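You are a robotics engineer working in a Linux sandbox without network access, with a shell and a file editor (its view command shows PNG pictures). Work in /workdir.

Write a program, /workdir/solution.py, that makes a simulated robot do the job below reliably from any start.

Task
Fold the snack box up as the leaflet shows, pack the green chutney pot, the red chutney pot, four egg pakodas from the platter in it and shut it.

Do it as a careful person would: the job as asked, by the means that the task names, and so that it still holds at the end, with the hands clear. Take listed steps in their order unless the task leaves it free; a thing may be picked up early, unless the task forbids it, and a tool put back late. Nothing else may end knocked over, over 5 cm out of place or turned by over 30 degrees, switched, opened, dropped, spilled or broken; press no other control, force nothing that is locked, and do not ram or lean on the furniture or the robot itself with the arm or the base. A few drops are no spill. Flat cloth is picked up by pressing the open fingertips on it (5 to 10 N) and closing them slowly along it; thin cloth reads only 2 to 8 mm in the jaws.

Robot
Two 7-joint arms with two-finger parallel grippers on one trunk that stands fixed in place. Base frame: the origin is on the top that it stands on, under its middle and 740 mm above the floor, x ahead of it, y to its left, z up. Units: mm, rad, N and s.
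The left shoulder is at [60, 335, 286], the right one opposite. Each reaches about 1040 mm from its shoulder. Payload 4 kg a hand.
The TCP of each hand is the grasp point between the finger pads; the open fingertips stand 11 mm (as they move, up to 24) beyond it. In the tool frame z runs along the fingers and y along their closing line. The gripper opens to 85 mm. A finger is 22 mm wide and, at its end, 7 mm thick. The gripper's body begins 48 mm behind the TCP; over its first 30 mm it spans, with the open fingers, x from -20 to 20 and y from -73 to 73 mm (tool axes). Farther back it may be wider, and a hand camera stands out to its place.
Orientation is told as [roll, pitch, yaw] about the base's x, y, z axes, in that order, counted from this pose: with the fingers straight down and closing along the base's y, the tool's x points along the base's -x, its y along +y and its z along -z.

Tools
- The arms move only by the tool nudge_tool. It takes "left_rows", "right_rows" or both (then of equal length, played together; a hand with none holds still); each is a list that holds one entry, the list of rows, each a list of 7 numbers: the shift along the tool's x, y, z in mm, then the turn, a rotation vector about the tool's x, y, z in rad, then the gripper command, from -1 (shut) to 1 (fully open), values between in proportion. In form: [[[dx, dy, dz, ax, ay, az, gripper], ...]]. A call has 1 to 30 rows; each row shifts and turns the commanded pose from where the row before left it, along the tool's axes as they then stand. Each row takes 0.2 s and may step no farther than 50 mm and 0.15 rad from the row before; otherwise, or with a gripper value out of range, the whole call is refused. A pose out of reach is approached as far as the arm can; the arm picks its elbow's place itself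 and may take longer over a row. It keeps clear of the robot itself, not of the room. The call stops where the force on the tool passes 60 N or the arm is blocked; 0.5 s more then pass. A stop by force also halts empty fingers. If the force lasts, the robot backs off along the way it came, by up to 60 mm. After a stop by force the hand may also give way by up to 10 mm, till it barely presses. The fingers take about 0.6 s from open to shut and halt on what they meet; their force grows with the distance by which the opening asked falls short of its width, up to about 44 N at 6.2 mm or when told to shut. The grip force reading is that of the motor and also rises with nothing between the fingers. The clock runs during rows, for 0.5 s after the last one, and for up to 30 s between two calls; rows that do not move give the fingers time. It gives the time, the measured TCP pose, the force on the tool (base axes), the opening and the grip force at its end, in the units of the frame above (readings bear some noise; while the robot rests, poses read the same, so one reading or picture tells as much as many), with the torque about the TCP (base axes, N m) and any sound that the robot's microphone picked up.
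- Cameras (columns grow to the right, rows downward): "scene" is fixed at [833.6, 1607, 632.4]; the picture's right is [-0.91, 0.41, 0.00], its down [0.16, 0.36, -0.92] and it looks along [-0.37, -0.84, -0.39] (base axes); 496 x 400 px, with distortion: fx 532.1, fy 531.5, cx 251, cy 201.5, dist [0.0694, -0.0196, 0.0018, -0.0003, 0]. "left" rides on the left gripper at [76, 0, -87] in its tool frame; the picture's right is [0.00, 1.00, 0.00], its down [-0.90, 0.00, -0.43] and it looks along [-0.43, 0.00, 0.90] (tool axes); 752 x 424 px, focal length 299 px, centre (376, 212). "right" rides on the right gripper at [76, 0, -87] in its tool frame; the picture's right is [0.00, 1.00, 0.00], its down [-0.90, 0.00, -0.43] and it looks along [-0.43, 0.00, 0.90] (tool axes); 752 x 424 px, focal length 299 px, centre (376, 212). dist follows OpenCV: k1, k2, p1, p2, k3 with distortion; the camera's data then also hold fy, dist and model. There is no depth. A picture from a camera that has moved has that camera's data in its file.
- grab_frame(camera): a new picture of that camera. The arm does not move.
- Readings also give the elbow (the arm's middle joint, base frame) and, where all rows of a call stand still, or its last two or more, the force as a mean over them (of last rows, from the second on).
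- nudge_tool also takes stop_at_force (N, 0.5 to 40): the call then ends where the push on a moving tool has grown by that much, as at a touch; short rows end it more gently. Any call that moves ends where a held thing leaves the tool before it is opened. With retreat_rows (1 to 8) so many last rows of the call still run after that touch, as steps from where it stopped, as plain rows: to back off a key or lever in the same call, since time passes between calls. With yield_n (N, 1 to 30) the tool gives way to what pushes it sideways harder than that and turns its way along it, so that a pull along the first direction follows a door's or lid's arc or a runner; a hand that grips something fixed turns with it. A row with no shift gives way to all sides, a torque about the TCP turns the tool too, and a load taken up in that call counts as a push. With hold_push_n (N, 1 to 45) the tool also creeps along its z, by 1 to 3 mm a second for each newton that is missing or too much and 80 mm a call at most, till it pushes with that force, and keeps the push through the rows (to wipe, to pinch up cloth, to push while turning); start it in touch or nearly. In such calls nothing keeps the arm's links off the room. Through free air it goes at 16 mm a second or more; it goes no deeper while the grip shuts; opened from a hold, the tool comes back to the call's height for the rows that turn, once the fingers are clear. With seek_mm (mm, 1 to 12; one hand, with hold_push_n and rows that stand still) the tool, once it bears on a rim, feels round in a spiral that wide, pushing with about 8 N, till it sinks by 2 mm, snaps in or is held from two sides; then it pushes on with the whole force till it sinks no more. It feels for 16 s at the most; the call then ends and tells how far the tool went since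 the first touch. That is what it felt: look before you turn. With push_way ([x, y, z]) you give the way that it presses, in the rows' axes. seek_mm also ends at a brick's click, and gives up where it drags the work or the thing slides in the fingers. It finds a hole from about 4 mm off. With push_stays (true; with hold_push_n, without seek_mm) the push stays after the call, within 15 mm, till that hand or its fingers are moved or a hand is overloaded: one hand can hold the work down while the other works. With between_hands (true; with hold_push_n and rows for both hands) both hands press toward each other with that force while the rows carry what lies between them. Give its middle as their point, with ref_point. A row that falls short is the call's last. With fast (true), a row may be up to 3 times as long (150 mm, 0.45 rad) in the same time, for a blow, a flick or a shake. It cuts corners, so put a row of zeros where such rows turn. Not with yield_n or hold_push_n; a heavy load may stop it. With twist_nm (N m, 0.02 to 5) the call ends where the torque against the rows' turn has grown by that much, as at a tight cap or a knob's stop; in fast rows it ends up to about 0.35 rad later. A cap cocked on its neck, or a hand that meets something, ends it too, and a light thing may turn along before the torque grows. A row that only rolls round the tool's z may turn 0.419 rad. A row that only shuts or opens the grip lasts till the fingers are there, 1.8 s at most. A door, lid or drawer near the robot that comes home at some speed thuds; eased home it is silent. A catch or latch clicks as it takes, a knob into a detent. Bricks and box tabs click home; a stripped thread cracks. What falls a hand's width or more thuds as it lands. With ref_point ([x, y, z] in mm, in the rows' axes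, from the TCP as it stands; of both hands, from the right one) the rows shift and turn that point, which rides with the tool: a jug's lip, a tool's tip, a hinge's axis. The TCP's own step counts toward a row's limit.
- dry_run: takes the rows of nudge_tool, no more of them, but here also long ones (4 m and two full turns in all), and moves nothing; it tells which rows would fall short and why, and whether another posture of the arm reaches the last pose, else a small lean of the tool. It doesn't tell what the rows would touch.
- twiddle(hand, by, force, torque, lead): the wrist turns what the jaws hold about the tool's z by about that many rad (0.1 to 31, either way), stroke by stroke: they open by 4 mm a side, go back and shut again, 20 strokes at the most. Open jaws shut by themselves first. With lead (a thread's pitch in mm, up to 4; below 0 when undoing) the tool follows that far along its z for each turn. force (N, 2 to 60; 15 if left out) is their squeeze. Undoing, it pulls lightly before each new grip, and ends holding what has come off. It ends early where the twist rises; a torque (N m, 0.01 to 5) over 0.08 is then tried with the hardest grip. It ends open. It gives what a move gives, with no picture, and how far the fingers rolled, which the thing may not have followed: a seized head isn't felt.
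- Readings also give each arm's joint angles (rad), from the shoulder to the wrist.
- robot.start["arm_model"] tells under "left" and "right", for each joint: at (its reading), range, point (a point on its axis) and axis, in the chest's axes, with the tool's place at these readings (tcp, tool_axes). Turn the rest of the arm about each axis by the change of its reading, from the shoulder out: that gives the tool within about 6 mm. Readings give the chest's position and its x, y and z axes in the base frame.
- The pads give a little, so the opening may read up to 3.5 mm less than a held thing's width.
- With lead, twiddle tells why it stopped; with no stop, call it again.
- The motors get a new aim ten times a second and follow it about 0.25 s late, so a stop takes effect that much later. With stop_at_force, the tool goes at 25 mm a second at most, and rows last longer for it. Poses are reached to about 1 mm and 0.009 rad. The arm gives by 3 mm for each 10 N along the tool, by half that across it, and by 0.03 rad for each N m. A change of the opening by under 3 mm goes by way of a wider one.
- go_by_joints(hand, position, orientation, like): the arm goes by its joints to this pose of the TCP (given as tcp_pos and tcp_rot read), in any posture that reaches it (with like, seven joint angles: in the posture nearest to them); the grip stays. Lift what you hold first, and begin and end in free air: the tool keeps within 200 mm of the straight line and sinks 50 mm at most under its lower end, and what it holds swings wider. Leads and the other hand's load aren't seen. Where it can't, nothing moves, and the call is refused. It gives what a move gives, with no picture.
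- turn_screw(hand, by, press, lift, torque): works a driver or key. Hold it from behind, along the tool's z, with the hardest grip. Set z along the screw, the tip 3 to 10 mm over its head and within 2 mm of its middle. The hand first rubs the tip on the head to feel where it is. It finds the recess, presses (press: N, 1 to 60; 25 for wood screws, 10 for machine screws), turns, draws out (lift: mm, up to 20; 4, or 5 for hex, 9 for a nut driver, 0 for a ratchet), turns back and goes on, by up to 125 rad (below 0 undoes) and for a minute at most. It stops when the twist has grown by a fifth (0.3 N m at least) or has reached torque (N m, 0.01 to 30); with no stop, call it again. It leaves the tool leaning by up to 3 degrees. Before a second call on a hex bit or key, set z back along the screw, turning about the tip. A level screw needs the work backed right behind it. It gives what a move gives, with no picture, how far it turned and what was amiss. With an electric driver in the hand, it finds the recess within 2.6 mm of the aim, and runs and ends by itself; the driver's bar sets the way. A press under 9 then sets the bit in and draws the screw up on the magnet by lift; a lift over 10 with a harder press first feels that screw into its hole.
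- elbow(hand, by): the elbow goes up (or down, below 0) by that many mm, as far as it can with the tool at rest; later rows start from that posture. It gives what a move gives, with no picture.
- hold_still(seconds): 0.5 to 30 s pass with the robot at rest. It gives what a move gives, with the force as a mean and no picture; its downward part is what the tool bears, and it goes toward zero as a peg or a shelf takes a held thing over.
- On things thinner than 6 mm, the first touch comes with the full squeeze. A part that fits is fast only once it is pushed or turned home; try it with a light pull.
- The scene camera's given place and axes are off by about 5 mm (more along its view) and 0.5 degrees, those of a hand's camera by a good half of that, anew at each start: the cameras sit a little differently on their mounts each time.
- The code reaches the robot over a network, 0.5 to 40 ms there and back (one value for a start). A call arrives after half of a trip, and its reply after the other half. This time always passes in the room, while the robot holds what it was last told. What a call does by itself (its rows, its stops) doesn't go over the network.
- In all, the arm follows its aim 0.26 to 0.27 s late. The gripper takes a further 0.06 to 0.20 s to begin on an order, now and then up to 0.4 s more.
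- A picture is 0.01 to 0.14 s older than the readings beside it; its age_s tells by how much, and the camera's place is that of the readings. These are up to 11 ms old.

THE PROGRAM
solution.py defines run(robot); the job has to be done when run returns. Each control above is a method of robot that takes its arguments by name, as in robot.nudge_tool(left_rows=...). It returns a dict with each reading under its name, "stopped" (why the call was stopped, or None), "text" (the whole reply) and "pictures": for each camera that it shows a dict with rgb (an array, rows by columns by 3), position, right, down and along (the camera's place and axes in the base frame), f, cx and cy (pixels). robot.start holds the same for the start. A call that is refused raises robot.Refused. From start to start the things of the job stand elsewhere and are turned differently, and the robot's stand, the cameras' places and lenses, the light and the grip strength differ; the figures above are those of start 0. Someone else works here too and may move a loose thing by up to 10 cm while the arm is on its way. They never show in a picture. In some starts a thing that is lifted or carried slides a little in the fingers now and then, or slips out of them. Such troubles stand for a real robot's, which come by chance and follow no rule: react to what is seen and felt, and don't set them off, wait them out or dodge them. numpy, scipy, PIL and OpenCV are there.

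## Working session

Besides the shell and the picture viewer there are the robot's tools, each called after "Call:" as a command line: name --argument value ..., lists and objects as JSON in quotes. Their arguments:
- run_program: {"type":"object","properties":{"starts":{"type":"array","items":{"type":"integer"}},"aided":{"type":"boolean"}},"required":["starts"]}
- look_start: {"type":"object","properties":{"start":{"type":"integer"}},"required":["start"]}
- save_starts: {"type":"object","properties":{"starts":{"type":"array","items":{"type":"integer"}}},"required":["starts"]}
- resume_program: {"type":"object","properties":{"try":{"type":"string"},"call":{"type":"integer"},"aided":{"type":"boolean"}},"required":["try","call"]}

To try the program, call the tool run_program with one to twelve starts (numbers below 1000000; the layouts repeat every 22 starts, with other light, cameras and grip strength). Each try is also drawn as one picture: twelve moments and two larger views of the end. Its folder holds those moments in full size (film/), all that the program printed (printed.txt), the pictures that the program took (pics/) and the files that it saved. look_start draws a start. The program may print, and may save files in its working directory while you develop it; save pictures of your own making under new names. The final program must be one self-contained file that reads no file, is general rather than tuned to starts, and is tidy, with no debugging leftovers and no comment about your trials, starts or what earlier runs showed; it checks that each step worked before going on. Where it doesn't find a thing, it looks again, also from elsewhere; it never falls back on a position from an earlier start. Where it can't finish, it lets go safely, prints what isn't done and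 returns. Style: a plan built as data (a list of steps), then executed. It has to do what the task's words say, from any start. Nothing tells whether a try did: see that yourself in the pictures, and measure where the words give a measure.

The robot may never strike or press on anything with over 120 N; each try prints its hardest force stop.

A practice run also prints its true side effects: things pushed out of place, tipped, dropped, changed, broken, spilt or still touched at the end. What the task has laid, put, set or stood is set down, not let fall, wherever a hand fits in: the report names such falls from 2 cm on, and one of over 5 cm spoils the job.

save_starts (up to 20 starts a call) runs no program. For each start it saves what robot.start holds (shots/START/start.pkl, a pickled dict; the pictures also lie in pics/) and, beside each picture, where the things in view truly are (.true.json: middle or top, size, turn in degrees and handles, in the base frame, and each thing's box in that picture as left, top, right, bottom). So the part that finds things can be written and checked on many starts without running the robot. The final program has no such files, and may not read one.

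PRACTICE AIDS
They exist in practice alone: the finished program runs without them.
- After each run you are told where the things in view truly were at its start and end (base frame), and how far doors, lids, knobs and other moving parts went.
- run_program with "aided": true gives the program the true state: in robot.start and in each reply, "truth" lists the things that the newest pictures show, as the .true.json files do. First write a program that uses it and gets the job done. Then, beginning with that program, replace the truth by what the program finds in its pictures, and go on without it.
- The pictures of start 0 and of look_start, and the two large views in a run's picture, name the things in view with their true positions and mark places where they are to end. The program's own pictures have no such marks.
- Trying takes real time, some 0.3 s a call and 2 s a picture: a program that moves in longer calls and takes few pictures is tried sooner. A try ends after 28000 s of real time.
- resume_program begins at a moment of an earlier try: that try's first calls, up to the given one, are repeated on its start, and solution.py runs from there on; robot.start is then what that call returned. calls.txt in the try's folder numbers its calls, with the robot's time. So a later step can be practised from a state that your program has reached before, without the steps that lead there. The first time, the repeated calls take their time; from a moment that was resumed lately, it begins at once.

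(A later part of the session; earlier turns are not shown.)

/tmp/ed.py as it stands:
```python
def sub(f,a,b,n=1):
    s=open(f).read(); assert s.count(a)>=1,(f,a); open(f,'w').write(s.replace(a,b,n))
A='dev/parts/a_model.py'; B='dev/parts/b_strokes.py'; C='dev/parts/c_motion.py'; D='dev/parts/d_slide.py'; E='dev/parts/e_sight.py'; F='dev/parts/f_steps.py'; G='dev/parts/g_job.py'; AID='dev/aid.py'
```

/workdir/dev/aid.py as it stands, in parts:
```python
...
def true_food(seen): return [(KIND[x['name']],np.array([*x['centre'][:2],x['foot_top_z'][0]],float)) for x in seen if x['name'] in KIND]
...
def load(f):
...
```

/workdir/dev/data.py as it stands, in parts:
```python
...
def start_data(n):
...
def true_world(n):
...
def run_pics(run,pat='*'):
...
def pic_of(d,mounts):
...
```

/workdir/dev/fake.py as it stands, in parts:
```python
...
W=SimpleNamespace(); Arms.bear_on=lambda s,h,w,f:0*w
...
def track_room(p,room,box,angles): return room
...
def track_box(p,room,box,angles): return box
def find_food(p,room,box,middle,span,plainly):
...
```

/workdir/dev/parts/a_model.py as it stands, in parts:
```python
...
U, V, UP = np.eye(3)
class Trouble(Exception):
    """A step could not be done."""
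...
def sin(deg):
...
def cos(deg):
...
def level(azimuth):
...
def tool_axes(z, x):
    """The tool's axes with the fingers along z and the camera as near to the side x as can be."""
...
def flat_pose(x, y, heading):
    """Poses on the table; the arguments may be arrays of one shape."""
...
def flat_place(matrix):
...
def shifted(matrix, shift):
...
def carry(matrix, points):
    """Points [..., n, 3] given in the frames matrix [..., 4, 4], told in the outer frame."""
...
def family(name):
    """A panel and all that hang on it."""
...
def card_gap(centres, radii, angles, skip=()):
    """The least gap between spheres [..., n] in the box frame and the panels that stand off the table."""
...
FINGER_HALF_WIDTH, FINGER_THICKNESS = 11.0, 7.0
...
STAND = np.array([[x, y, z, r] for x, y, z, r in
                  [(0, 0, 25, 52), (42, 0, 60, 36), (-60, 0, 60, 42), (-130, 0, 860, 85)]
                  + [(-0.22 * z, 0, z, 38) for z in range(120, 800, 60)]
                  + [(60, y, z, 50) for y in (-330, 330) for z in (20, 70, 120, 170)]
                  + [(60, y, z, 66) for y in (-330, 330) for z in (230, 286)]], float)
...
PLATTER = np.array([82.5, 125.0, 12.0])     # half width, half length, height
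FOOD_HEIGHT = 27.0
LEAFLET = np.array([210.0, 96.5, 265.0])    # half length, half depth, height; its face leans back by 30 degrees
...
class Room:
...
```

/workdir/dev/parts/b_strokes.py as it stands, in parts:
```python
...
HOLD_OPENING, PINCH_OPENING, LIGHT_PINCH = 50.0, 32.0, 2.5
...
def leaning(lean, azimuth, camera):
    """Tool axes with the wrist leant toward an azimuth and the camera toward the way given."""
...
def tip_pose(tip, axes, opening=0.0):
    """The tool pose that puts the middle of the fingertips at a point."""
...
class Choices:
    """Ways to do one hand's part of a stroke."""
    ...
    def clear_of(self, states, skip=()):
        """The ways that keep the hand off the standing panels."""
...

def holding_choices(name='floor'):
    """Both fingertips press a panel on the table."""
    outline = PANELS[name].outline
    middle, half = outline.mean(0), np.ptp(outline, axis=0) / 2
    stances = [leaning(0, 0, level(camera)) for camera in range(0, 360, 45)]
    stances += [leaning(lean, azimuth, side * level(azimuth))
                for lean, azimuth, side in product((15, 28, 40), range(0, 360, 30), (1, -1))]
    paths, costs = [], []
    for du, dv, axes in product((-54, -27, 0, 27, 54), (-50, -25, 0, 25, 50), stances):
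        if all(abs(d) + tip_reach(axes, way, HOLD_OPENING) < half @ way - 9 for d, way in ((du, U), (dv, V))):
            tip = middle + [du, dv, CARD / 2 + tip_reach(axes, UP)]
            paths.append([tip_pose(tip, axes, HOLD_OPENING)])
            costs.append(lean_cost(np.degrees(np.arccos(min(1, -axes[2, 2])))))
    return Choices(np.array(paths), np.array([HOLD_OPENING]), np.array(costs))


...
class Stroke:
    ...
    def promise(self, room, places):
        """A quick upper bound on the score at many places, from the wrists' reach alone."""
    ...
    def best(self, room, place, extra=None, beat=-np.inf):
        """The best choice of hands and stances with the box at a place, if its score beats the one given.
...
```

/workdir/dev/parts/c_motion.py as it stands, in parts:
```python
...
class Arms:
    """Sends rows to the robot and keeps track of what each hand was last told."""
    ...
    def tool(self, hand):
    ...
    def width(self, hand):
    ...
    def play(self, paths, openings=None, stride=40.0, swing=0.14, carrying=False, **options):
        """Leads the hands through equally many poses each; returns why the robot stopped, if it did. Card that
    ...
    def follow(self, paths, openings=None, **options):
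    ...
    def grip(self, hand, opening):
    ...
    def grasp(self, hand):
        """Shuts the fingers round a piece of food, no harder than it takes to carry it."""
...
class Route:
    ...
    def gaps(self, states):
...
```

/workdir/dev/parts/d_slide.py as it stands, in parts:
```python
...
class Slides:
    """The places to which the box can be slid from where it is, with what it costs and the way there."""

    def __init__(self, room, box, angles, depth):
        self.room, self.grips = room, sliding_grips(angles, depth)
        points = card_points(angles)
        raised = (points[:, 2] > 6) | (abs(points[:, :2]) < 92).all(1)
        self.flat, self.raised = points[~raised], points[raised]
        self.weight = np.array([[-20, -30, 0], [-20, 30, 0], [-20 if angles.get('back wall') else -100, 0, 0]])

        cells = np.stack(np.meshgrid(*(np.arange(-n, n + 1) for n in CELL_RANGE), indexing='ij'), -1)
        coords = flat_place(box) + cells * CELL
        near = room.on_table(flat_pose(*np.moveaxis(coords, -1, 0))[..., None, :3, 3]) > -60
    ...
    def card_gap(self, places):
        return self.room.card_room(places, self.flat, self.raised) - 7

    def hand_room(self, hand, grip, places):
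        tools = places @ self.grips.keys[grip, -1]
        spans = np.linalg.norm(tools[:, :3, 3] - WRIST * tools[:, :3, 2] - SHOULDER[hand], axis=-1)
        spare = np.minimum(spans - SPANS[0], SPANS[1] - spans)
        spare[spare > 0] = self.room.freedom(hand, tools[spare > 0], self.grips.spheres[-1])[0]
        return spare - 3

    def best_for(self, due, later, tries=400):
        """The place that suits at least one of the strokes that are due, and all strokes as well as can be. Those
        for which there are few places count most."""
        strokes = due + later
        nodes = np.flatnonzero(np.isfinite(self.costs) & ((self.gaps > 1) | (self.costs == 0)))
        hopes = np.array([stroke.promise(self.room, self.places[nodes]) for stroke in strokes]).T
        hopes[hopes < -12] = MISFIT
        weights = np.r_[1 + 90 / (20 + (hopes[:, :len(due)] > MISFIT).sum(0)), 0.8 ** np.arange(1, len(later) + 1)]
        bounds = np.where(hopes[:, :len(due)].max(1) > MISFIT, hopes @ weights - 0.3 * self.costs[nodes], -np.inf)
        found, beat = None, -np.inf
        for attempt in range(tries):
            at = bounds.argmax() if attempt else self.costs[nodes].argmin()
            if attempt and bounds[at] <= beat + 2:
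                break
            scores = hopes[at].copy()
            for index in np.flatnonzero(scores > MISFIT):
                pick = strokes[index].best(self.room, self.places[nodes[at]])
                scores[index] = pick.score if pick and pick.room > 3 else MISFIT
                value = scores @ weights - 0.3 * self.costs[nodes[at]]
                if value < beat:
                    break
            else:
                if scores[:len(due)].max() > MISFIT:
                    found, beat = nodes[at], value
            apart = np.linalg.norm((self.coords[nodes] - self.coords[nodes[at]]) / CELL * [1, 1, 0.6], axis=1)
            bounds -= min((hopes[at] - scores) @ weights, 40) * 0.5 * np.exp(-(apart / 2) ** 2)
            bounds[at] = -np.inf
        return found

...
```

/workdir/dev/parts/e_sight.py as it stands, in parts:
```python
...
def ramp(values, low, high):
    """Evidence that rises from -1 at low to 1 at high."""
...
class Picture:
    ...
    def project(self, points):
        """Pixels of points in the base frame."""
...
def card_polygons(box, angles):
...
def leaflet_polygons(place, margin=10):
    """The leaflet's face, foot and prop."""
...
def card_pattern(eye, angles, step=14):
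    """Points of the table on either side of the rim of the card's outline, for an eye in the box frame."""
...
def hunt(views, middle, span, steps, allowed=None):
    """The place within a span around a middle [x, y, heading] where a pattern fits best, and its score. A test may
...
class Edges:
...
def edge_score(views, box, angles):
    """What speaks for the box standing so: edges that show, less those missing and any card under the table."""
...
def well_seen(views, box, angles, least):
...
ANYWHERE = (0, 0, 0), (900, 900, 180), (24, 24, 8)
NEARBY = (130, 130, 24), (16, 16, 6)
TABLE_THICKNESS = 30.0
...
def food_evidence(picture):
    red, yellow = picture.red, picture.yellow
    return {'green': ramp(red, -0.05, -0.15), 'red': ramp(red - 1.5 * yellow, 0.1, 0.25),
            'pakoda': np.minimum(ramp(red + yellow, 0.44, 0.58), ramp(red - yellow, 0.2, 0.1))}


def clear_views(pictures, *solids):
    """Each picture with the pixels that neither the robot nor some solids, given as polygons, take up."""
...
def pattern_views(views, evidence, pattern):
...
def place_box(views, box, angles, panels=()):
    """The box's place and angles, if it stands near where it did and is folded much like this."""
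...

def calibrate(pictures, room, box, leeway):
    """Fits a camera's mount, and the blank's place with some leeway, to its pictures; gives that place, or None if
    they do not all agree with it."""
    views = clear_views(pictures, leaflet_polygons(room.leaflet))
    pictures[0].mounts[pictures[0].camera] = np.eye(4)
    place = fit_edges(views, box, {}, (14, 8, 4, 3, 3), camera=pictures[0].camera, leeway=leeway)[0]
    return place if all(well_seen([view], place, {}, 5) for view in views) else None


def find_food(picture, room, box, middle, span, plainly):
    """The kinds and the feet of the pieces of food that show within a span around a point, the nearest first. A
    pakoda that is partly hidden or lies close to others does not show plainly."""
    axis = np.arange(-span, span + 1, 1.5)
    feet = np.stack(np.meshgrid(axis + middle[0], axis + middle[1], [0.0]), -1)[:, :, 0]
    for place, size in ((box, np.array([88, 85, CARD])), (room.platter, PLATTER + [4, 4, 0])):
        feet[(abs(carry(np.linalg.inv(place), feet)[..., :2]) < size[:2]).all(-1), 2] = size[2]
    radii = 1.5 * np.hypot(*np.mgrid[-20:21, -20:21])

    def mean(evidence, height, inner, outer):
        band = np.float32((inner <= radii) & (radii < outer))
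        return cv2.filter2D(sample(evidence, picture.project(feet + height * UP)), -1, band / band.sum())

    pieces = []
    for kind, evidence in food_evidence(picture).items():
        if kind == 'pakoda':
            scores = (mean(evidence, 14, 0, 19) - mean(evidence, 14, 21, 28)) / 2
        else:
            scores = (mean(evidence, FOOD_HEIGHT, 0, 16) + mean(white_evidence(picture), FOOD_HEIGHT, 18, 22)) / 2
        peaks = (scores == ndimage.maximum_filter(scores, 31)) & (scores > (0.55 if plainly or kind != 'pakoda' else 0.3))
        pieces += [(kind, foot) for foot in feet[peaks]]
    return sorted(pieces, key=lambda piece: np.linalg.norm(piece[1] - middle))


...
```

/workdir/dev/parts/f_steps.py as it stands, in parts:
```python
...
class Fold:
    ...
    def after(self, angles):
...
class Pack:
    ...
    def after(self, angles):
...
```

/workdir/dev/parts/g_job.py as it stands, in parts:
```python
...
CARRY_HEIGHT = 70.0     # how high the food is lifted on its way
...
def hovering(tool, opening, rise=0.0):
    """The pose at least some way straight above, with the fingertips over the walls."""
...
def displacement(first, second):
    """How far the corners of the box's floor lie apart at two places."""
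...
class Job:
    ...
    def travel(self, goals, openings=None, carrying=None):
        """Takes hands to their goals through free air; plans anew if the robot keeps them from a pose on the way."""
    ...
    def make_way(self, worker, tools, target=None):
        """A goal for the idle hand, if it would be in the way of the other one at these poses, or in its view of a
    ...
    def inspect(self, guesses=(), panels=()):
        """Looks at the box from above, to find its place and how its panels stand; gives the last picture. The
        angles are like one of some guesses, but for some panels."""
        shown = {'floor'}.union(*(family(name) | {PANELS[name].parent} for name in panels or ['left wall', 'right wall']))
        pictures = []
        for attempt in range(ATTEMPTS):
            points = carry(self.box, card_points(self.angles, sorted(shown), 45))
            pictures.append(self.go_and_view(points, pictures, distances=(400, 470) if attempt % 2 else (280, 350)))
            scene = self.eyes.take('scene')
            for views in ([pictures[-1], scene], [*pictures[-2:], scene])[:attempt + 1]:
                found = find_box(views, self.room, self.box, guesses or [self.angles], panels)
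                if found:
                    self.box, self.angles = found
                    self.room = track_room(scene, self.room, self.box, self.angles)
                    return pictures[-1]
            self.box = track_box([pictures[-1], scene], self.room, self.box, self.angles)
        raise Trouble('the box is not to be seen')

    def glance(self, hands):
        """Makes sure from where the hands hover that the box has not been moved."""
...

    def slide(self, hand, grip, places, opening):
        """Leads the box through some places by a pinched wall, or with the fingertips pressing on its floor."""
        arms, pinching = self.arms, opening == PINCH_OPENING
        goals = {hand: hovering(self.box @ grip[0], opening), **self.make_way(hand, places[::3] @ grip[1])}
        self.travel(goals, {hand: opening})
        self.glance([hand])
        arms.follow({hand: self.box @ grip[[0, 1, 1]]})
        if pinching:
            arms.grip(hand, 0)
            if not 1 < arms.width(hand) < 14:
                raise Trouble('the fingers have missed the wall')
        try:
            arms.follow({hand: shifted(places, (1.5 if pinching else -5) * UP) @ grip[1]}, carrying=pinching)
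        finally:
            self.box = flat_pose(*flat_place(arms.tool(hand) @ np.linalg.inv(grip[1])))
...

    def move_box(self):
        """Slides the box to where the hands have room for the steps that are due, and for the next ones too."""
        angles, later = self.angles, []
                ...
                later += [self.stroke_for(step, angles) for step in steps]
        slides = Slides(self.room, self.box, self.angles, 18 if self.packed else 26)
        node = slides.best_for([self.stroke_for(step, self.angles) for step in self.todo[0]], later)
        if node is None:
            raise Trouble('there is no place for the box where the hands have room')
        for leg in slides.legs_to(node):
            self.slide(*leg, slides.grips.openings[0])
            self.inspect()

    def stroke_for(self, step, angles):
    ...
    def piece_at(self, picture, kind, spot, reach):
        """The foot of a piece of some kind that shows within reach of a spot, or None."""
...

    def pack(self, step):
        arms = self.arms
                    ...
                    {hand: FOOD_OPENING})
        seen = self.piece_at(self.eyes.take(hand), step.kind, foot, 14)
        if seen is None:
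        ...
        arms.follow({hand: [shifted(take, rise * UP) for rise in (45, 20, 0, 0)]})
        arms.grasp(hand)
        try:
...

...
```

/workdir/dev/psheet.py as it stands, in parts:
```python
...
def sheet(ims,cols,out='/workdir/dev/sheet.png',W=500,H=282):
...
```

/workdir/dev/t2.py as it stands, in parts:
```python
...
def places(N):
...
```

```bash
cd /workdir; sed -n '/^class Choices/,/^def [a-z_]*choices/p' dev/parts/b_strokes.py | head -60; sed -n '/^def packing_choices/,/^def /p' dev/parts/b_strokes.py; cat dev/fake.py; cat > /tmp/f5.py <<'E'
exec(open('/workdir/dev/data.py').read())
from collections import Counter
C=Counter(); err=[]
for run in sorted(os.listdir('runs')):
  if run[:3] not in ('071','074'): continue
  for f in sorted(glob.glob(f'runs/{run}/p*_[lr]*.pkl')):
    d=pickle.load(open(f,'rb'))
    if not d['tag'].startswith('pack') or 'glance' in d['tag']: continue
    d=load(f); p=pic_of(d,d['mounts']); room=Room(*d['room']); T=true_food(d['truth'])
    for k,v in find_food(p,room,d['box'],room.platter[:3,3],300,'look' in d['tag']):
        e=min([np.linalg.norm((v-w)[:2]) for kk,w in T if kk==k],default=99)
        if e>12:
            px=p.project((v+[0,0,27])[None])[0]; x,y=np.clip(px.astype(int),0,[751,423]); C[d['tag'],k,'false']+=1
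            if k!='pakoda' or 'look' in d['tag']: print(f[5:],d['tag'],k,round(e),px.round(),p.clear[y,x],'%.2f %.2f %.2f'%(p.light[y,x],p.red[y,x],p.yellow[y,x]))
        else: C[d['tag'],k,'ok']+=1; err.append(e)
print(C,np.percentile(err,[50,90,99,100]))
E
python /tmp/f5.py | tail -22
```

```text
class Choices:
    """Ways to do one hand's part of a stroke."""
    paths: np.ndarray       # [way, moment, 4, 4]
    openings: np.ndarray    # [moment]
    costs: np.ndarray
    along: np.ndarray = None
    keys: np.ndarray = field(init=False)
    spheres: np.ndarray = field(init=False)

    def __post_init__(self):
        moments = np.unique(np.linspace(0, len(self.openings) - 1, 10).round().astype(int))
        self.keys = self.paths[:, moments]
        self.spheres = np.array([hand_spheres(opening) for opening in self.openings[moments]])

    def only(self, keep):
        return Choices(self.paths[keep], self.openings, self.costs[keep],
                       None if self.along is None else self.along[keep])

    def clear_of(self, states, skip=()):
        """The ways that keep the hand off the standing panels."""
        centres = carry(self.keys, self.spheres)
        gap = np.min([card_gap(centres, HAND_RADII, angles, skip).min(-1) for angles in states], 0)
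        return self.only((gap > 3) & ((centres[..., 10:, 2] - HAND_RADII[10:]).min((-1, -2)) > 12))


def flap_choices(name, corners, places):
def packing_choices(slots):
    """The fingers set food down at each of some points, closing across the box."""
    paths, costs = [], []
    for lean, side in product((0, -12, 12, -24, 24), (1, -1)):
        axes = turn(V, lean) @ tool_axes(-UP, side * U)
        paths.append([pose(slot + 13 * UP - (13.5 - 9 * abs(sin(lean))) * axes[:, 2], axes) for slot in slots])
        costs.append(0.4 * abs(lean))
    return Choices(np.array(paths), np.full(len(slots), 56.0), np.array(costs))


def sliding_grips(angles, depth):
"""kinematic stand-in: planning only"""
exec(open('/workdir/dev/lib.py').read())
from types import SimpleNamespace
class Fake:
    Refused=KeyError
    def __init__(s,n):
        s.start=pickle.load(open(f'/workdir/shots/{n%22}/start.pkl','rb')); s.r={k:v for k,v in s.start.items() if k!='pictures'}; s.r['stopped']=None; s.t=0; s.calls=0
        s.T={h:pose(s.r[h+'_tcp_pos'],Rotation.from_euler('xyz',s.r[h+'_tcp_rot']).as_matrix()@DOWN_POSE) for h in HANDS}
    def reply(s):
        for h in HANDS: s.r[h+'_tcp_pos']=s.T[h][:3,3].copy(); s.r[h+'_tcp_rot']=Rotation.from_matrix(s.T[h][:3,:3]@DOWN_POSE).as_euler('xyz')
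        for h in HANDS: s.r[h+'_elbow']=arm_spheres(h,posture_for(h,s.T[h])[0])[2]
        s.r['text']=''; s.calls+=1; s.r['heard']='click'; return dict(s.r)
    def nudge_tool(s,**k):
        for h in HANDS:
            if h+'_rows' in k:
                rows=k[h+'_rows'][0]
                for r in rows: s.T[h]=s.T[h]@pose(r[:3],Rotation.from_rotvec(r[3:6]).as_matrix())
                w=(r[6]+1)*42.5; s.r[h+'_opening']=max(w,3) ; s.r[h+'_finger_force']=20 if w<43 else 0; s.r[h+'_ft_force']=[0,0,k.get('hold_push_n',0)]
        s.t+=0.2*len(rows)+0.5; return s.reply()
    def hold_still(s,seconds): s.t+=seconds; return s.reply()
    def go_by_joints(s,hand,position,orientation,like): s.T[hand]=pose(position,Rotation.from_euler('xyz',orientation).as_matrix()@DOWN_POSE); return s.reply()
W=SimpleNamespace(); Arms.bear_on=lambda s,h,w,f:0*w
class Eyes:
    def __init__(s,robot,arms): s.arms=arms; s.n=0; W.left=[('green',(-39,78)),('red',(39,78))]+[('pakoda',p) for p in product((-39,39),(-82,-6))]
    first=dict.fromkeys(('scene',*HANDS))
    def take(s,c): s.n+=1; return SimpleNamespace(place=s.arms.tool(c)@CAMERA_POSE) if c in HANDS else None
def survey(p): return W.world[0],replace(W.world[1],doubt=30)
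def find_room(*a): return W.world[1]
def calibrate(p,room,box,l): return box
def track_room(p,room,box,angles): return room
def find_box(p,room,box,guesses,panels): return box,guesses[0]
def track_box(p,room,box,angles): return box
def find_food(p,room,box,middle,span,plainly):
    if plainly: return sorted([(k,carry(room.platter,np.array([[*p,12.]]))[0]) for k,p in W.left],key=lambda x:np.linalg.norm(x[1]-middle))
    if middle[2]>10: W.left.remove(min(W.left,key=lambda x:np.linalg.norm(carry(room.platter,np.array([[*x[1],12.]]))[0]-middle)))
    return [(k,middle) for k in('green','red','pakoda')]
def trial(n,seed=0):
    rb=Fake(n); ELBOW_SWIVEL.update(left=0.,right=0.); j=Job(rb); box,room=world(n); out=[]; t0=time.time()
    if seed:
        g=np.random.default_rng(seed*100+n)
        for _ in range(200):
            b=shifted(box,g.uniform(40,100)*level(g.uniform(0,360))); pts=card_points({})
            if room.card_room(b,pts,pts[:0])>0 and room.on_table(carry(b,PANELS['floor'].outline))>-30: box=b; break
    W.world=box,room
    do,sl=j.tick_off,j.slide
    def do2(step): do(step); out.append(''.join(w[0] for w in getattr(step,'panel','p').split()))
    def sl2(h,g,p,o): sl(h,g,p,o); out.append(f"[{h[0].upper()}{','.join(str(round(x)) for x in flat_place(j.box))}]")
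    j.tick_off,j.slide=do2,sl2
    try: j.work(); res='ok'
    except Trouble as e: res=f'FAIL {e}'
    print(n,res,f'sim {rb.t:.0f}s calls {rb.calls} pics {j.eyes.n} cpu {time.time()-t0:.0f}s',' '.join(out),flush=True)
if __name__=='__main__':
    for a in sys.argv[1:]: trial(*map(int,a.split(':')))
071_start2/p426_left.pkl pack look_for green 38 [318. 378.] False -1.29 -0.30 0.06
074_start12/p383_left.pkl pack green 22 [357. 230.] True 0.13 -0.03 0.10
074_start15/p503_left.pkl pack green 220 [180. 387.] False -0.44 -0.18 -0.09
074_start15/p503_left.pkl pack green 222 [541. 378.] False -0.80 -0.25 -0.15
074_start15/p503_left.pkl pack green 241 [509. 407.] False -1.78 -0.50 -0.57
074_start15/p503_left.pkl pack green 356 [ 56. 413.] False -0.80 -0.20 -0.16
074_start15/p503_left.pkl pack green 294 [645. 381.] False -0.60 -0.22 -0.16
074_start18/p439_left.pkl pack green 351 [499. 331.] False -0.57 -0.22 -0.18
074_start18/p439_left.pkl pack green 445 [267. 310.] False 0.15 -0.15 -0.09
074_start18/p439_left.pkl pack green 434 [506. 404.] False -0.66 -0.21 -0.17
074_start18/p439_left.pkl pack green 511 [341. 414.] False 0.10 -0.12 -0.06
074_start18/p439_left.pkl pack green 420 [656. 408.] False -0.60 -0.22 -0.16
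074_start18/p439_left.pkl pack green 553 [255. 411.] False -0.62 -0.21 -0.14
074_start18/p439_left.pkl pack green 605 [125. 389.] False -0.60 -0.20 -0.15
Counter({('pack', 'pakoda', 'ok'): 118, ('pack look_for', 'pakoda', 'ok'): 109, ('pack look_for', 'red', 'ok'): 27, ('pack', 'red', 'ok'): 24, ('pack look_for', 'green', 'ok'): 19, ('pack', 'green', 'ok'): 18, ('pack', 'green', 'false'): 13, ('pack', 'pakoda', 'false'): 6, ('pack look_for', 'green', 'false'): 1}) [ 2.   4.8 10.3 11.7]
```

```bash
cd /workdir; python - <<'E'
exec(open('/tmp/ed.py').read())
s=open(B).read(); a=s.index('def sliding_grips'); b=s.index('def holding_choices')
s=s[:a]+'''def slot_grips():
    """Ways to pinch the bridge between the floor's two slots, with a corner of each fingertip dipped into a slot."""
    paths, costs = [], []
    for lean, azimuth, side in product((20, 30), (0, 180), (1, -1)):
        axes = leaning(lean, azimuth, side * level(azimuth))
        seat = np.array([85.2, 0, 0]) + np.sign(axes[2, 0]) * FINGER_HALF_WIDTH * axes[:, 0]
        paths.append([tip_pose(seat + [u, 0, z], axes, 72) for u, z in ((2, 22), (2.5, 0), (-3, 0), (0, 0), (0, 0))])
        costs.append(0.1 * (30 - lean))
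    return Choices(np.array(paths), np.array([72, 72, 72, 72, 53.0]), np.array(costs))


def sliding_grips(angles, depth):
    """Ways to pinch one of the standing walls from above, to slide the box by it; the slots serve if no wall is up."""
    spots = [([u, 86.5 * sv, 54.6], U) for side, sv in (('left', -1), ('right', 1)) for u in (-42, 42)
             if angles.get(f'{side} wall', 0) > 80]
    if angles.get('wall top', 0) > 80:
        spots += [([88, v, 56.5], V) for v in (-40, 40)]
    if not spots:
        return slot_grips().clear_of([angles])
    paths, costs = [], []
    for (spot, along), lean, side in product(spots, (0, -24, 24), (1, -1)):
        axes = tool_axes(-cos(lean) * UP - sin(lean) * along, side * along)
        paths.append([tip_pose(spot + rise * UP + depth * axes[:, 2], axes) for rise in (depth + 18, 0, 0)])
        costs.append(0.15 * abs(lean))
    ways = Choices(np.array(paths), np.array([PINCH_OPENING, PINCH_OPENING, 0]), np.array(costs))
    return ways.clear_of([angles], {'left wall', 'right wall', *family('front wall')})


'''+s[b:]; open(B,'w').write(s)
sub(D,"self.grips.spheres[-1])[0]","self.grips.spheres[0])[0]")
s=open(G).read(); a=s.index('    def slide('); b=s.index('    def move_box')
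s=s[:a]+'''    def slide(self, hand, grip, places, openings):
        """Pinches the card and leads the box through some places."""
        arms, wide, tight = self.arms, openings[0], openings[-1]
        self.travel({hand: hovering(self.box @ grip[0], wide), **self.make_way(hand, places[::3] @ grip[-1])},
                    {hand: wide})
        self.glance([hand])
        arms.follow({hand: self.box @ grip})
        arms.grip(hand, tight)
        if not 1.5 < arms.width(hand) - tight < 14:
            raise Trouble('the fingers have missed the card')
        try:
            arms.follow({hand: shifted(places, 1.5 * UP) @ grip[-1]}, carrying=True)
        finally:
            self.box = flat_pose(*flat_place(arms.tool(hand) @ np.linalg.inv(grip[-1])))
        arms.follow({hand: self.box @ grip[[-1, -1, -1, -1, 0]]}, {hand: tight + np.array([0, 18, 18, 18, 18])})

'''+s[b:]; open(G,'w').write(s)
sub(G,"self.slide(*leg, slides.grips.openings[0])","self.slide(*leg, slides.grips.openings)")
sub(G,"""                if found:
                    self.box, self.angles = found
                    self.room = track_room(scene, self.room, self.box, self.angles)
                    return pictures[-1]
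            self.box = track_box([pictures[-1], scene], self.room, self.box, self.angles)""",
"""                if found and displacement(found[0], self.box) < 40:
                    self.box, self.angles = found
                    self.room = track_room(scene, self.room, self.box, self.angles)
                    return pictures[-1]
            self.box = search_box([*pictures[-2:], scene], self.room, self.box, guesses or [self.angles])""")
sub(E,"""def calibrate(pictures""",'''def search_box(pictures, room, box, guesses):
    """The place of a box that may be far from where it was, and turned any way."""
    views, states = clear_views(pictures, leaflet_polygons(room.leaflet)), []
    for angles in guesses:
        pattern = card_pattern(2000 * UP, angles)
        rough = hunt(pattern_views(views, white_evidence, pattern), flat_place(box), *AROUND)[0]
        states += [place_box(views, start, angles) for start in (box, rough, rough @ flat_pose(0, 0, 180))]
    place, angles = max(states, key=lambda state: edge_score(views, *state))
    return place if well_seen(views, place, angles, 20) else box


def calibrate(pictures''')
sub(E,"NEARBY = (130","AROUND = (320, 320, 180), (20, 20, 8)\nNEARBY = (130")
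sub(E,"""    return {'green': ramp(red, -0.05, -0.15), 'red': ramp(red - 1.5 * yellow, 0.1, 0.25),""",
"""    return {'green': np.minimum(ramp(red, -0.05, -0.15), ramp(yellow, -0.1, -0.02)),
            'red': ramp(red - 1.5 * yellow, 0.1, 0.25),""")
sub(E,"""        peaks = (scores == ndimage""","""            scores *= mean(picture.clear, FOOD_HEIGHT, 0, 16) if plainly else 1
        peaks = (scores == ndimage""")
s=open(G).read(); a=s.index("        seen = self.piece_at(self.eyes.take(hand), step.kind, foot, 14)"); b=s.index('        arms.grasp(hand)')
s=s[:a]+"        take = self.close_in(hand, take, step.kind, foot)\n"+s[b:]
s=s.replace("    def pack(self, step):",'''    def close_in(self, hand, take, kind, foot):
        """Lowers the open fingers round a piece, making sure on the way that it stands where it was seen; gives
        the pose for taking it."""
        arms = self.arms
        for rise, reach in ((CARRY_HEIGHT, 12), (FOOD_HEIGHT + 1, 7)):
            arms.follow({hand: [shifted(take, rise * UP)]})
            seen = self.piece_at(self.eyes.take(hand), kind, foot, reach)
            if seen is None:
                raise Trouble('the food is not where it was')
            take, foot = shifted(take, seen - foot), seen
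        if arms.play({hand: [shifted(take, rise * UP) for rise in (24, 18, 12, 6, 0)]}, stop_at_force=2.5):
            raise Trouble('the fingers have met something beside the food')
        return take

    def pack(self, step):''')
open(G,'w').write(s)
sub('dev/fake.py',"def track_box(","def search_box(p,room,box,angles): return box\ndef track_box(")
sub('dev/fake.py',"    if middle[2]>10: W.left.remove","    W.k=getattr(W,'k',0)+(middle[2]>10)\n    if middle[2]>10 and W.k%2==0: W.left.remove")
sub('dev/fake.py',"s.r[h+'_opening']=max(w,3) ;","s.r[h+'_opening']=58 if abs(w-53)<1e-3 else max(w,3) ;")
E
python /tmp/f5.py | tail -5
cat > /tmp/f6.py <<'E'
exec(open('/workdir/dev/data.py').read())
for run,ns in (('074_start10',(42,43)),('074_start1',(74,75)),('074_start17',(261,262)),('074_start6',(335,336)),('074_start18',(398,399))):
    ds=[d for d in run_pics(run) if d['n'] in ns]; P=[pic_of(d,d['mounts']) for d in ds]; d=ds[-1]
    for off in ((0,0,0),(120,-90,70),(-150,40,-160)):
        t=time.time(); b=search_box(P,Room(*d['room']),d['box']@flat_pose(*off),[d['angles']]); print(run,off,round(displacement(b,d['tbox'])),'%.1fs'%(time.time()-t))
E
python /tmp/f6.py
(OMP_NUM_THREADS=1 python dev/fake.py 1 4 > /tmp/fk1.txt 2>&1 &) ; OMP_NUM_THREADS=1 python dev/fake.py 9 10; sleep 5; cat /tmp/fk1.txt
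```

```text
074_start12/p383_left.pkl pack green 22 [357. 230.] True 0.13 -0.03 0.10
Counter({('pack', 'pakoda', 'ok'): 118, ('pack look_for', 'pakoda', 'ok'): 109, ('pack', 'red', 'ok'): 24, ('pack look_for', 'red', 'ok'): 19, ('pack', 'green', 'ok'): 18, ('pack look_for', 'green', 'ok'): 6, ('pack', 'pakoda', 'false'): 6, ('pack', 'green', 'false'): 1}) [ 2.   5.3 10.4 11.7]
074_start10 (0, 0, 0) 1 0.8s
074_start10 (120, -90, 70) 1 0.8s
074_start10 (-150, 40, -160) 1 0.8s
074_start1 (0, 0, 0) 1 0.8s
074_start1 (120, -90, 70) 1 0.8s
074_start1 (-150, 40, -160) 1 0.8s
074_start17 (0, 0, 0) 2 0.7s
074_start17 (120, -90, 70) 2 0.7s
074_start17 (-150, 40, -160) 2 0.7s
074_start6 (0, 0, 0) 1 0.7s
074_start6 (120, -90, 70) 1 0.7s
074_start6 (-150, 40, -160) 1 0.7s
074_start18 (0, 0, 0) 1 0.7s
074_start18 (120, -90, 70) 1 0.7s
074_start18 (-150, 40, -160) 1 0.7s
get set: there is no free way for the hands
get set: there is no free way for the hands
get set: there is no free way for the hands
get set: there is no free way for the hands
get set: there is no free way for the hands
get set: there is no free way for the hands
9 FAIL too many attempts have failed sim 88s calls 59 pics 29 cpu 98s [L-63,-202,137] [R-103,-202,173] [L-83,-262,-127]
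10 ok sim 571s calls 304 pics 137 cpu 56s [L239,435,-39] rw lw lfe [L299,335,27] rfe iw fw fw [R379,395,15] lbe [L339,415,-27] rbe [L219,275,-111] lf rw lw bw [L319,475,-93] p p p p p p l
1 ok sim 592s calls 310 pics 133 cpu 68s [R163,213,-60] lw rw [R243,213,-96] lfe rfe iw fw fw [R243,13,-90] rbe lbe lf lw [L243,353,84] rw bw [R243,33,-90] p p p p p p l
4 ok sim 569s calls 312 pics 125 cpu 36s [R162,-158,56] rw lw lfe rfe iw fw fw [L282,42,62] lbe rbe lw rw lf bw p p p p p p [R282,2,80] l
```

```bash
cd /workdir; python - <<'E'
exec(open('/tmp/ed.py').read())
sub(E,"            scores *= mean(picture.clear, FOOD_HEIGHT, 0, 16) if plainly else 1\n","")
E
python /tmp/f5.py | tail -3
cat > dev/top.py <<'E'
exec(open('/workdir/dev/data.py').read())
def top(room,boxes,S=0.42,R=(-500,900,-800,800)):
    im=np.full((int((R[1]-R[0])*S),int((R[3]-R[2])*S),3),255,np.uint8)
    P=lambda p:np.int32(np.stack([(R[3]-np.asarray(p)[...,1])*S,(R[1]-np.asarray(p)[...,0])*S],-1))
    g=np.stack(np.meshgrid(R[1]-np.arange(im.shape[0])/S,R[3]-np.arange(im.shape[1])/S,indexing='ij'),-1)
    im[(g@room.table[:,:2].T+room.table[:,2]).max(-1)<0]=(200,220,235)
    for x,y,z,r in STAND:
        if z<200: cv2.circle(im,tuple(P([x,y])),int(r*S),(90,90,90),1)
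    for M,sz,c in((room.leaflet,LEAFLET,(200,0,0)),(room.platter,PLATTER,(0,140,255))):
        cv2.polylines(im,[P(carry(M,np.array([(-1,-1,0),(1,-1,0),(1,1,0),(-1,1,0)])*sz))],True,c,2)
    for (b,a),c in zip(boxes,((0,0,0),(0,0,255),(0,160,0),(255,0,255),(0,200,200))):
        for poly in card_polygons(b,a): cv2.polylines(im,[P(poly)],True,c,1)
    return im
if __name__=='__main__':
    ims=[]
    for n in (9,1,4):
        b,room=true_world(n); B=[(b,{})]
        if n==9: B+=[(flat_pose(-83,-262,-127),{})]
        ims.append(top(room,B))
    cv2.imwrite('/workdir/dev/sheet.png',np.hstack(ims))
E
python dev/top.py
```

```text
074_start12/p383_left.pkl pack green 22 [357. 230.] True 0.13 -0.03 0.10
Counter({('pack', 'pakoda', 'ok'): 118, ('pack look_for', 'pakoda', 'ok'): 109, ('pack look_for', 'red', 'ok'): 27, ('pack', 'red', 'ok'): 24, ('pack look_for', 'green', 'ok'): 19, ('pack', 'green', 'ok'): 18, ('pack', 'pakoda', 'false'): 6, ('pack', 'green', 'false'): 1}) [ 2.   4.8 10.3 11.7]
```

View /workdir/dev/sheet.png

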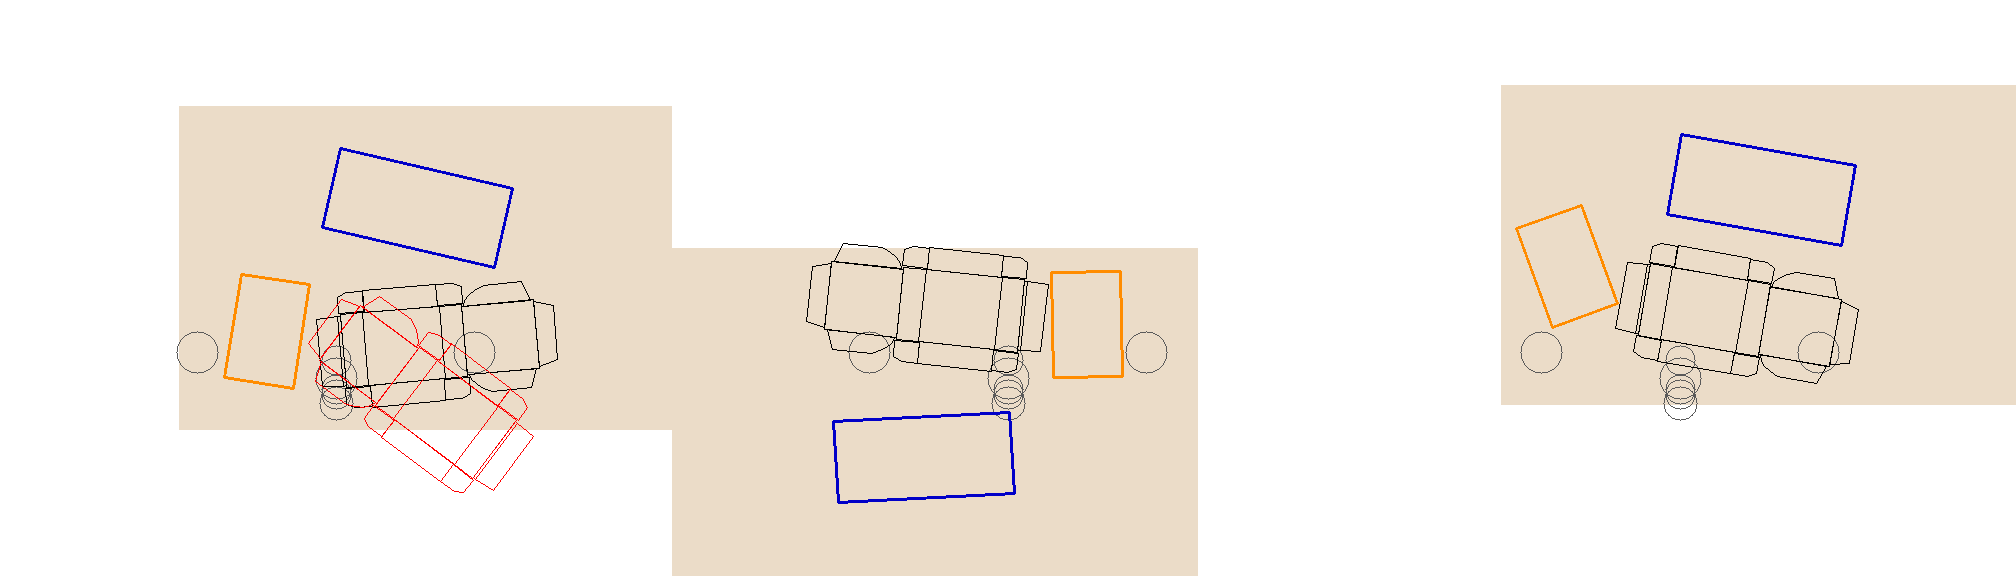

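```bash
cd /workdir; cat > /tmp/n9.py <<'E'
exec(open('/workdir/dev/top.py').read().split("if __name__")[0])
ELBOW_SWIVEL.update(left=0.,right=0.)
s=start_data(9); a=Arms(type('R',(),{'start':s})()); print(ELBOW_SWIVEL)
b,room=true_world(9); print(flat_place(b))
S=Slides(room,b,{},26); print('grips',len(S.grips.costs),[ (h,g,round(float(S.hand_room(h,g,b[None])[0]))) for h,g in S.holds])
ok=np.isfinite(S.costs); print(ok.sum(),np.percentile(S.costs[ok],[1,10,50,90]))
st=[t.maker(t.panel,{}) for t in PLAN[0]]
order=[i for i in np.argsort(S.costs) if ok[i] and S.gaps[i]>1][:2400:6]
n=0
for i in order:
    r=[x.best(room,S.places[i]) for x in st]; r=[(round(p.room),round(p.score)) if p and p.room>3 else None for p in r]
    if any(r) and n<14: n+=1; print(S.coords[i].round(),round(S.costs[i]),r)
    if n>=14: break
print([(round(p.room),round(p.score)) if p else None for p in (x.best(room,b) for x in st)])
E
time python /tmp/n9.py; grep '^@' runs/074_start9/log.txt
```

```text
{'left': 0.0, 'right': 0.0}
[  77. -162.   95.]
grips 8 [('left', 0, -76), ('left', 1, -76), ('left', 2, 5), ('left', 3, -34), ('left', 4, -8), ('left', 5, -8), ('left', 6, -34), ('left', 7, -34), ('right', 0, -41), ('right', 1, -33), ('right', 2, -108), ('right', 3, -108), ('right', 4, -38), ('right', 5, -36), ('right', 6, -160), ('right', 7, -160)]
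2187 [ 12.   32.6  97.4 116.8]
[  77. -162.   95.] 0 [(22, 17), None]
[ 117. -162.   89.] 10 [(22, 12), None]
[  37. -162.  101.] 11 [(22, 18), None]
[ 137. -182.   83.] 12 [(7, 0), None]
[ 117. -182.   77.] 12 [(20, 13), None]
[ 117. -162.   65.] 13 [(22, 15), None]
[  97. -182.   71.] 14 [(18, 11), None]
[  57. -522.  257.] 98 [(22, 8), None]
[  57. -522.  269.] 98 [(4, -8), None]
[  57. -522.  263.] 98 [(17, 3), None]
[  77. -522.  269.] 98 [(17, 4), None]
[  57. -542.  263.] 98 [(17, 2), None]
[  97. -522.  269.] 98 [(22, 9), None]
[  57. -482.  269.] 98 [(4, -10), None]
[(22, 17), None]
@38 cal 2 2:  t54 [110s]
@51 move 125,-167,87:  t95 [166s]
@84 lw: lw91 lfe-36 lbe-34 t142 [247s]
@89 recover:  t152 [265s]
@94 recover:  t161 [282s]
@99 recover:  t170 [303s]
@104 recover:  t177 [317s]
@109 recover:  t184 [330s]
real	0m4.526s
user	0m4.441s
sys	0m0.252s
```

```bash
cd /workdir; cat > /tmp/n9b.py <<'E'
exec(open('/workdir/dev/top.py').read().split("if __name__")[0])
ELBOW_SWIVEL.update(left=0.,right=0.)
b,room=true_world(9)
d=[d for d in run_pics('074_start9','scene')][-1]; real=Room(*d['room']); print(real.table.round(2).tolist(),flat_place(real.leaflet),flat_place(room.leaflet),flat_place(real.platter),flat_place(room.platter))
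ang=PLAN[0][0].after({}); st=PLAN[0][1].maker('right wall',ang)
for name,rm,bx in (('true',room,b),('real',real,b),('real2',real,d['box'])):
    S=Slides(rm,bx,ang,26); ok=np.isfinite(S.costs); print(name,'nodes',len(ok),'reachable',ok.sum())
    hope=st.promise(rm,S.places); cand=np.flatnonzero((hope>-12)&(S.gaps>-3)); out=[]
    print(' cand',len(cand),'reach',ok[cand].sum())
    near=cand[np.argsort(np.where(ok[cand],S.costs[cand],500+np.abs((S.coords[cand]-flat_place(bx))/CELL).sum(1)))][:500]
    for i in near:
        p=st.best(rm,S.places[i])
        if p and p.room>0: out.append((S.coords[i].round().tolist(),round(S.gaps[i]),S.costs[i].round(),round(p.room),round(p.score),p.hand[0]))
        if len(out)>7: break
    for o in out: print('  ',*o)
E
time python /tmp/n9b.py
```

```text
[[1.0, 0.0, -665.2], [0.0, 1.0, -390.02], [-1.0, 0.0, -102.8], [-0.0, -1.0, -1361.98], [0.97, -0.24, -630.99]] [ 406.  -194.5 -104. ] [ 404. -194. -103.] [111.  162.  -98.5] [111. 164. -99.]
true nodes 10065 reachable 169
 cand 1566 reach 23
   [37.0, -182.0, 101.0] 1 9.0 1 -2 r
   [117.0, -182.0, 47.0] 0 15.0 4 -5 l
   [77.0, -482.0, 101.0] 4 inf 3 -11 r
   [77.0, -502.0, 101.0] 24 inf 1 -11 r
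   [117.0, -482.0, 101.0] 12 inf 2 -10 r
   [97.0, -482.0, 107.0] 9 inf 8 -6 r
   [97.0, -502.0, 101.0] 27 inf 6 -7 r
   [37.0, -482.0, 101.0] -3 inf 1 -23 r
real nodes 8544 reachable 166
 cand 1402 reach 18
   [117.0, -182.0, 47.0] 0 15.0 4 -5 l
   [77.0, -482.0, 101.0] 4 inf 3 -11 r
   [77.0, -502.0, 101.0] 24 inf 1 -11 r
   [97.0, -482.0, 107.0] 9 inf 8 -6 r
   [97.0, -502.0, 101.0] 27 inf 6 -7 r
   [117.0, -482.0, 101.0] 12 inf 2 -10 r
   [117.0, -482.0, 107.0] 13 inf 8 -6 r
   [97.0, -502.0, 107.0] 27 inf 4 -9 r
real2 nodes 10254 reachable 177
 cand 1555 reach 14
   [119.0, -486.0, 100.0] 17 inf 8 -5 r
   [99.0, -486.0, 94.0] 9 inf 2 -10 r
   [119.0, -466.0, 106.0] -1 inf 1 -6 r
   [119.0, -546.0, 88.0] 39 inf 15 5 r
   [119.0, -486.0, 106.0] 19 inf 3 -10 r
   [119.0, -466.0, 112.0] -2 inf 8 -6 r
   [119.0, -466.0, 118.0] -1 inf 6 -3 r
   [119.0, -486.0, 112.0] 17 inf 8 -6 r
real	0m8.190s
user	0m7.595s
sys	0m0.796s
```

```bash
cd /workdir; cat > /tmp/n9c.py <<'E'
exec(open('/workdir/dev/top.py').read().split("if __name__")[0])
ELBOW_SWIVEL.update(left=0.,right=0.)
b,room=true_world(9); ang={}
steps=[t for g in PLAN for t in g if isinstance(t,Fold)]
half=int(sys.argv[1])
for k,t in enumerate(steps):
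    if k%2==half:
        st=t.maker(t.panel,ang); S=Slides(room,flat_pose(137,-162,59),ang,26)
        hope=st.promise(room,S.places); cand=np.flatnonzero((hope>-12)&(S.gaps>0)&(S.coords[:,1]>-330)&(S.coords[:,0]>0)); out=[]
        for i in cand[:400]:
            p=st.best(room,S.places[i])
            if p and p.room>0: out.append((round(p.score),tuple(S.coords[i].round().astype(int).tolist()),round(p.room),int(min(S.costs[i],999))))
        print(k,t.title[:24],len(cand),len(out),sorted(out)[::-1][:3],flush=True)
    ang=t.after(ang)
E
export OMP_NUM_THREADS=1; (python /tmp/n9c.py 0 > /tmp/a0.txt &); time python /tmp/n9c.py 1 > /tmp/a1.txt; sleep 8; cat /tmp/a0.txt /tmp/a1.txt | sort -n
```

```text
0 raise the left wall 203 187 [(20, (517, 218, 215), 22, 999), (20, (517, 218, 209), 22, 999), (20, (517, 218, 203), 22, 999)]
1 raise the right wall 157 108 [(20, (517, 218, -37), 22, 999), (20, (517, 198, -37), 22, 999), (20, (497, 218, -37), 22, 999)]
2 turn the left front ear  233 178 [(22, (517, 218, 185), 22, 999), (22, (517, 218, 179), 22, 999), (22, (517, 218, 173), 22, 999)]
3 turn the right front ear 250 148 [(20, (517, 218, 149), 22, 999), (20, (517, 218, 143), 22, 999), (20, (517, 218, 137), 22, 999)]
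4 crease the inner wall 275 241 [(22, (517, 218, 215), 22, 999), (22, (517, 218, 209), 22, 999), (22, (517, 218, 203), 22, 999)]
5 raise the front wall 759 327 [(20, (457, 218, 227), 22, 999), (20, (457, 218, 221), 22, 999), (20, (457, 218, 215), 22, 999)]
6 roll the inner wall down 1193 268 [(17, (157, -122, 59), 22, 7), (17, (157, -142, 53), 22, 7), (16, (357, 198, 269), 22, 999)]
7 turn the left back ear i 1776 55 [(17, (377, 138, 179), 22, 999), (17, (137, -122, -25), 19, 999), (14, (357, 198, 161), 19, 999)]
8 turn the right back ear  1844 159 [(20, (357, 198, -73), 22, 999), (20, (357, 198, -79), 22, 999), (20, (357, 198, -85), 22, 999)]
9 crease the left wing 246 55 [(18, (357, 218, 179), 22, 999), (18, (357, 178, 179), 22, 999), (16, (357, 198, 179), 22, 999)]
10 crease the right wing 124 15 [(8, (357, 218, 179), 17, 999), (7, (177, -82, 29), 17, 999), (0, (177, -122, 23), 13, 999)]
11 crease the lid's flap 61 3 [(-10, (177, -102, 65), 10, 9), (-12, (197, -122, 59), 8, 10), (-15, (157, -102, 71), 5, 9)]
12 raise the back wall 1783 221 [(21, (397, 158, -151), 21, 999), (21, (397, 138, 269), 21, 999), (21, (397, 138, -85), 21, 999)]
13 shut the lid with its fl 1345 199 [(18, (397, 178, 233), 22, 999), (18, (397, 178, -127), 22, 999), (18, (397, 158, 233), 22, 999)]
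real	1m3.516s
user	0m56.333s
sys	0m6.702s
```

```bash
cd /workdir; python - <<'E'
exec(open('/tmp/ed.py').read())
sub(D,'''    """The places to which the box can be slid from where it is, with what it costs and the way there."""

    def __init__(self, room, box, angles, depth):
        self.room, self.grips = room, sliding_grips(angles, depth)''','''    """The places to which the box can be slid from where it is, with what it costs and the way there. The margins
    that are kept to things shrink by slack."""

    def __init__(self, room, box, angles, depth, slack):
        self.room, self.grips, self.slack = room, sliding_grips(angles, depth), slack''')
sub(D,"self.flat, self.raised) - 7","self.flat, self.raised) - 7 + self.slack / 2")
sub(D,"        return spare - 3\n","        return spare - 3 + self.slack\n")
sub(D,"def best_for(self, due, later, tries=400):","def best_for(self, due, later, budget, tries=400):")
sub(D,"np.flatnonzero(np.isfinite(self.costs) & (","np.flatnonzero((self.costs < budget) & (")
sub(D,"pick.room > 3 else","pick.room > 3 - self.slack else")
sub(D,"""        for which there are few places count most.\"\"\"""","""        for which there are few places count most. The way there may cost up to a budget.\"\"\"""")
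s=open(G).read(); a=s.index("        slides = Slides("); b=s.index("        for leg in slides")
s=s[:a]+'''        due = [self.stroke_for(step, self.angles) for step in self.todo[0]]
        for slack, budget in ((0, 60), (4, 60), (8, 60), (8, np.inf)):
            slides = Slides(self.room, self.box, self.angles, 18 if self.packed else 26, slack)
            node = slides.best_for(due, later, budget)
            if node is not None:
                break
        else:
            raise Trouble('there is no place for the box where the hands have room')
'''+s[b:]; open(G,'w').write(s)
sub('dev/fake.py',"    W.world=box,room\n","""    if os.environ.get('REAL'):
        d=pickle.load(open(sorted(glob.glob(f'/workdir/runs/074_start{n}/p*scene.pkl'))[-1],'rb')); room=Room(*d['room'])
    W.world=box,room
""")
E
export OMP_NUM_THREADS=1; (REAL=1 python dev/fake.py 9 > /tmp/a0.txt 2>&1 &); python dev/fake.py 9; sleep 10; cat /tmp/a0.txt
```

```text
get set: there is no free way for the hands
get set: there is no free way for the hands
get set: there is no free way for the hands
get set: there is no free way for the hands
get set: there is no free way for the hands
get set: there is no free way for the hands
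9 FAIL too many attempts have failed sim 445s calls 243 pics 94 cpu 177s [L137,-162,65] lw [L117,-182,47] rw [L137,-182,59] lfe [L157,-202,65] rfe iw fw fw [L197,-62,65] rbe [R197,-42,77] lbe [L-83,-182,107] [L-103,-222,161]
get set: there is no free way for the hands
get set: there is no free way for the hands
9 ok sim 880s calls 456 pics 169 cpu 182s [L137,-162,65] lw [L117,-182,47] rw [L137,-182,59] lfe [L177,-182,65] rfe iw fw fw [L197,-62,65] rbe [R177,-42,77] lbe [L-63,-202,125] [L-103,-222,167] [R-103,-222,-163] lf rw lw [R-83,-242,-151] [R177,-562,17] [R177,-562,53] bw p p p p p p [R157,-462,53] l
```

```bash
cd /workdir; cat > /tmp/n9d.py <<'E'
exec(open('/workdir/dev/top.py').read().split("if __name__")[0])
ELBOW_SWIVEL.update(left=0.,right=0.)
b,room=true_world(9); ang={}
steps=[t for g in PLAN for t in g if isinstance(t,Fold)]
for t in steps[:9]: ang=t.after(ang)
S=Slides(room,flat_pose(197,-42,77),ang,26,4); full=dict(ang)
for t in steps[9:12]: full=t.after(full)
S2=Slides(room,flat_pose(197,-42,77),full,26,4)
ims=[]
for k in map(int,sys.argv[1:]):
    t=steps[k]; st=t.maker(t.panel,ang if k<12 else full if k==12 else steps[12].after(full))
    hope=st.promise(room,S.places); cand=np.flatnonzero((hope>-16)&(S.gaps>0)&(S.costs<45)); out=[]
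    if k>=12: cand=cand[S2.card_gap(S.places[cand])>0]
    for i in cand[::max(1,len(cand)//250)]:
        p=st.best(room,S.places[i])
        if p and p.room>-4: out.append((round(p.score),tuple(S.coords[i].round().astype(int).tolist()),round(p.room),int(S.costs[i]),int(S2.card_gap(S.places[i]))))
    print(k,t.title[:24],len(cand),len(out),*sorted(out)[::-1][:7],sep='\n   ',flush=True)
E
export OMP_NUM_THREADS=1; (python /tmp/n9d.py 9 10 11 > /tmp/a0.txt &); time python /tmp/n9d.py 12 13 > /tmp/a1.txt; sleep 3; cat /tmp/a0.txt /tmp/a1.txt | paste -sd' ' | sed 's/   */ /g; s/ \(9\|1[0-3]\) \(crease\|raise\|shut\)/\n\1 \2/g'
```

```text
9 crease the left wing 571 142 (12, (-83, -142, 173), 22, 32, 7) (12, (-83, -162, 179), 21, 33, 19) (12, (-103, -142, 179), 22, 33, 0) (11, (-103, -162, 179), 20, 32, 19) (11, (-123, -182, 185), 20, 36, 26) (10, (-103, -362, 215), 22, 43, -39) (9, (-83, -182, 191), 19, 36, 23)
12 raise the back wall 208 39 (0, (17, -162, 17), 4, 19, 13) (0, (-3, -182, 11), 4, 30, 12) (-1, (-3, -182, 17), 3, 29, 16) (-2, (17, -162, 23), 2, 19, 11) (-2, (-3, -182, 5), 4, 27, 11) (-2, (-23, -182, 29), 2, 28, 8) (-3, (17, -162, 29), 1, 20, 4)
13 shut the lid with its fl 213 70 (16, (-3, -162, -7), 20, 34, 16) (15, (-3, -162, -19), 18, 28, 3) (12, (-3, -162, -1), 15, 34, 19) (10, (-3, -162, -13), 13, 27, 7) (7, (17, -162, -7), 10, 28, 13) (7, (17, -182, 5), 12, 26, 7) (6, (-3, -182, 5), 10, 27, 11)
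real	0m35.072s
user	0m27.978s
sys	0m5.887s
```

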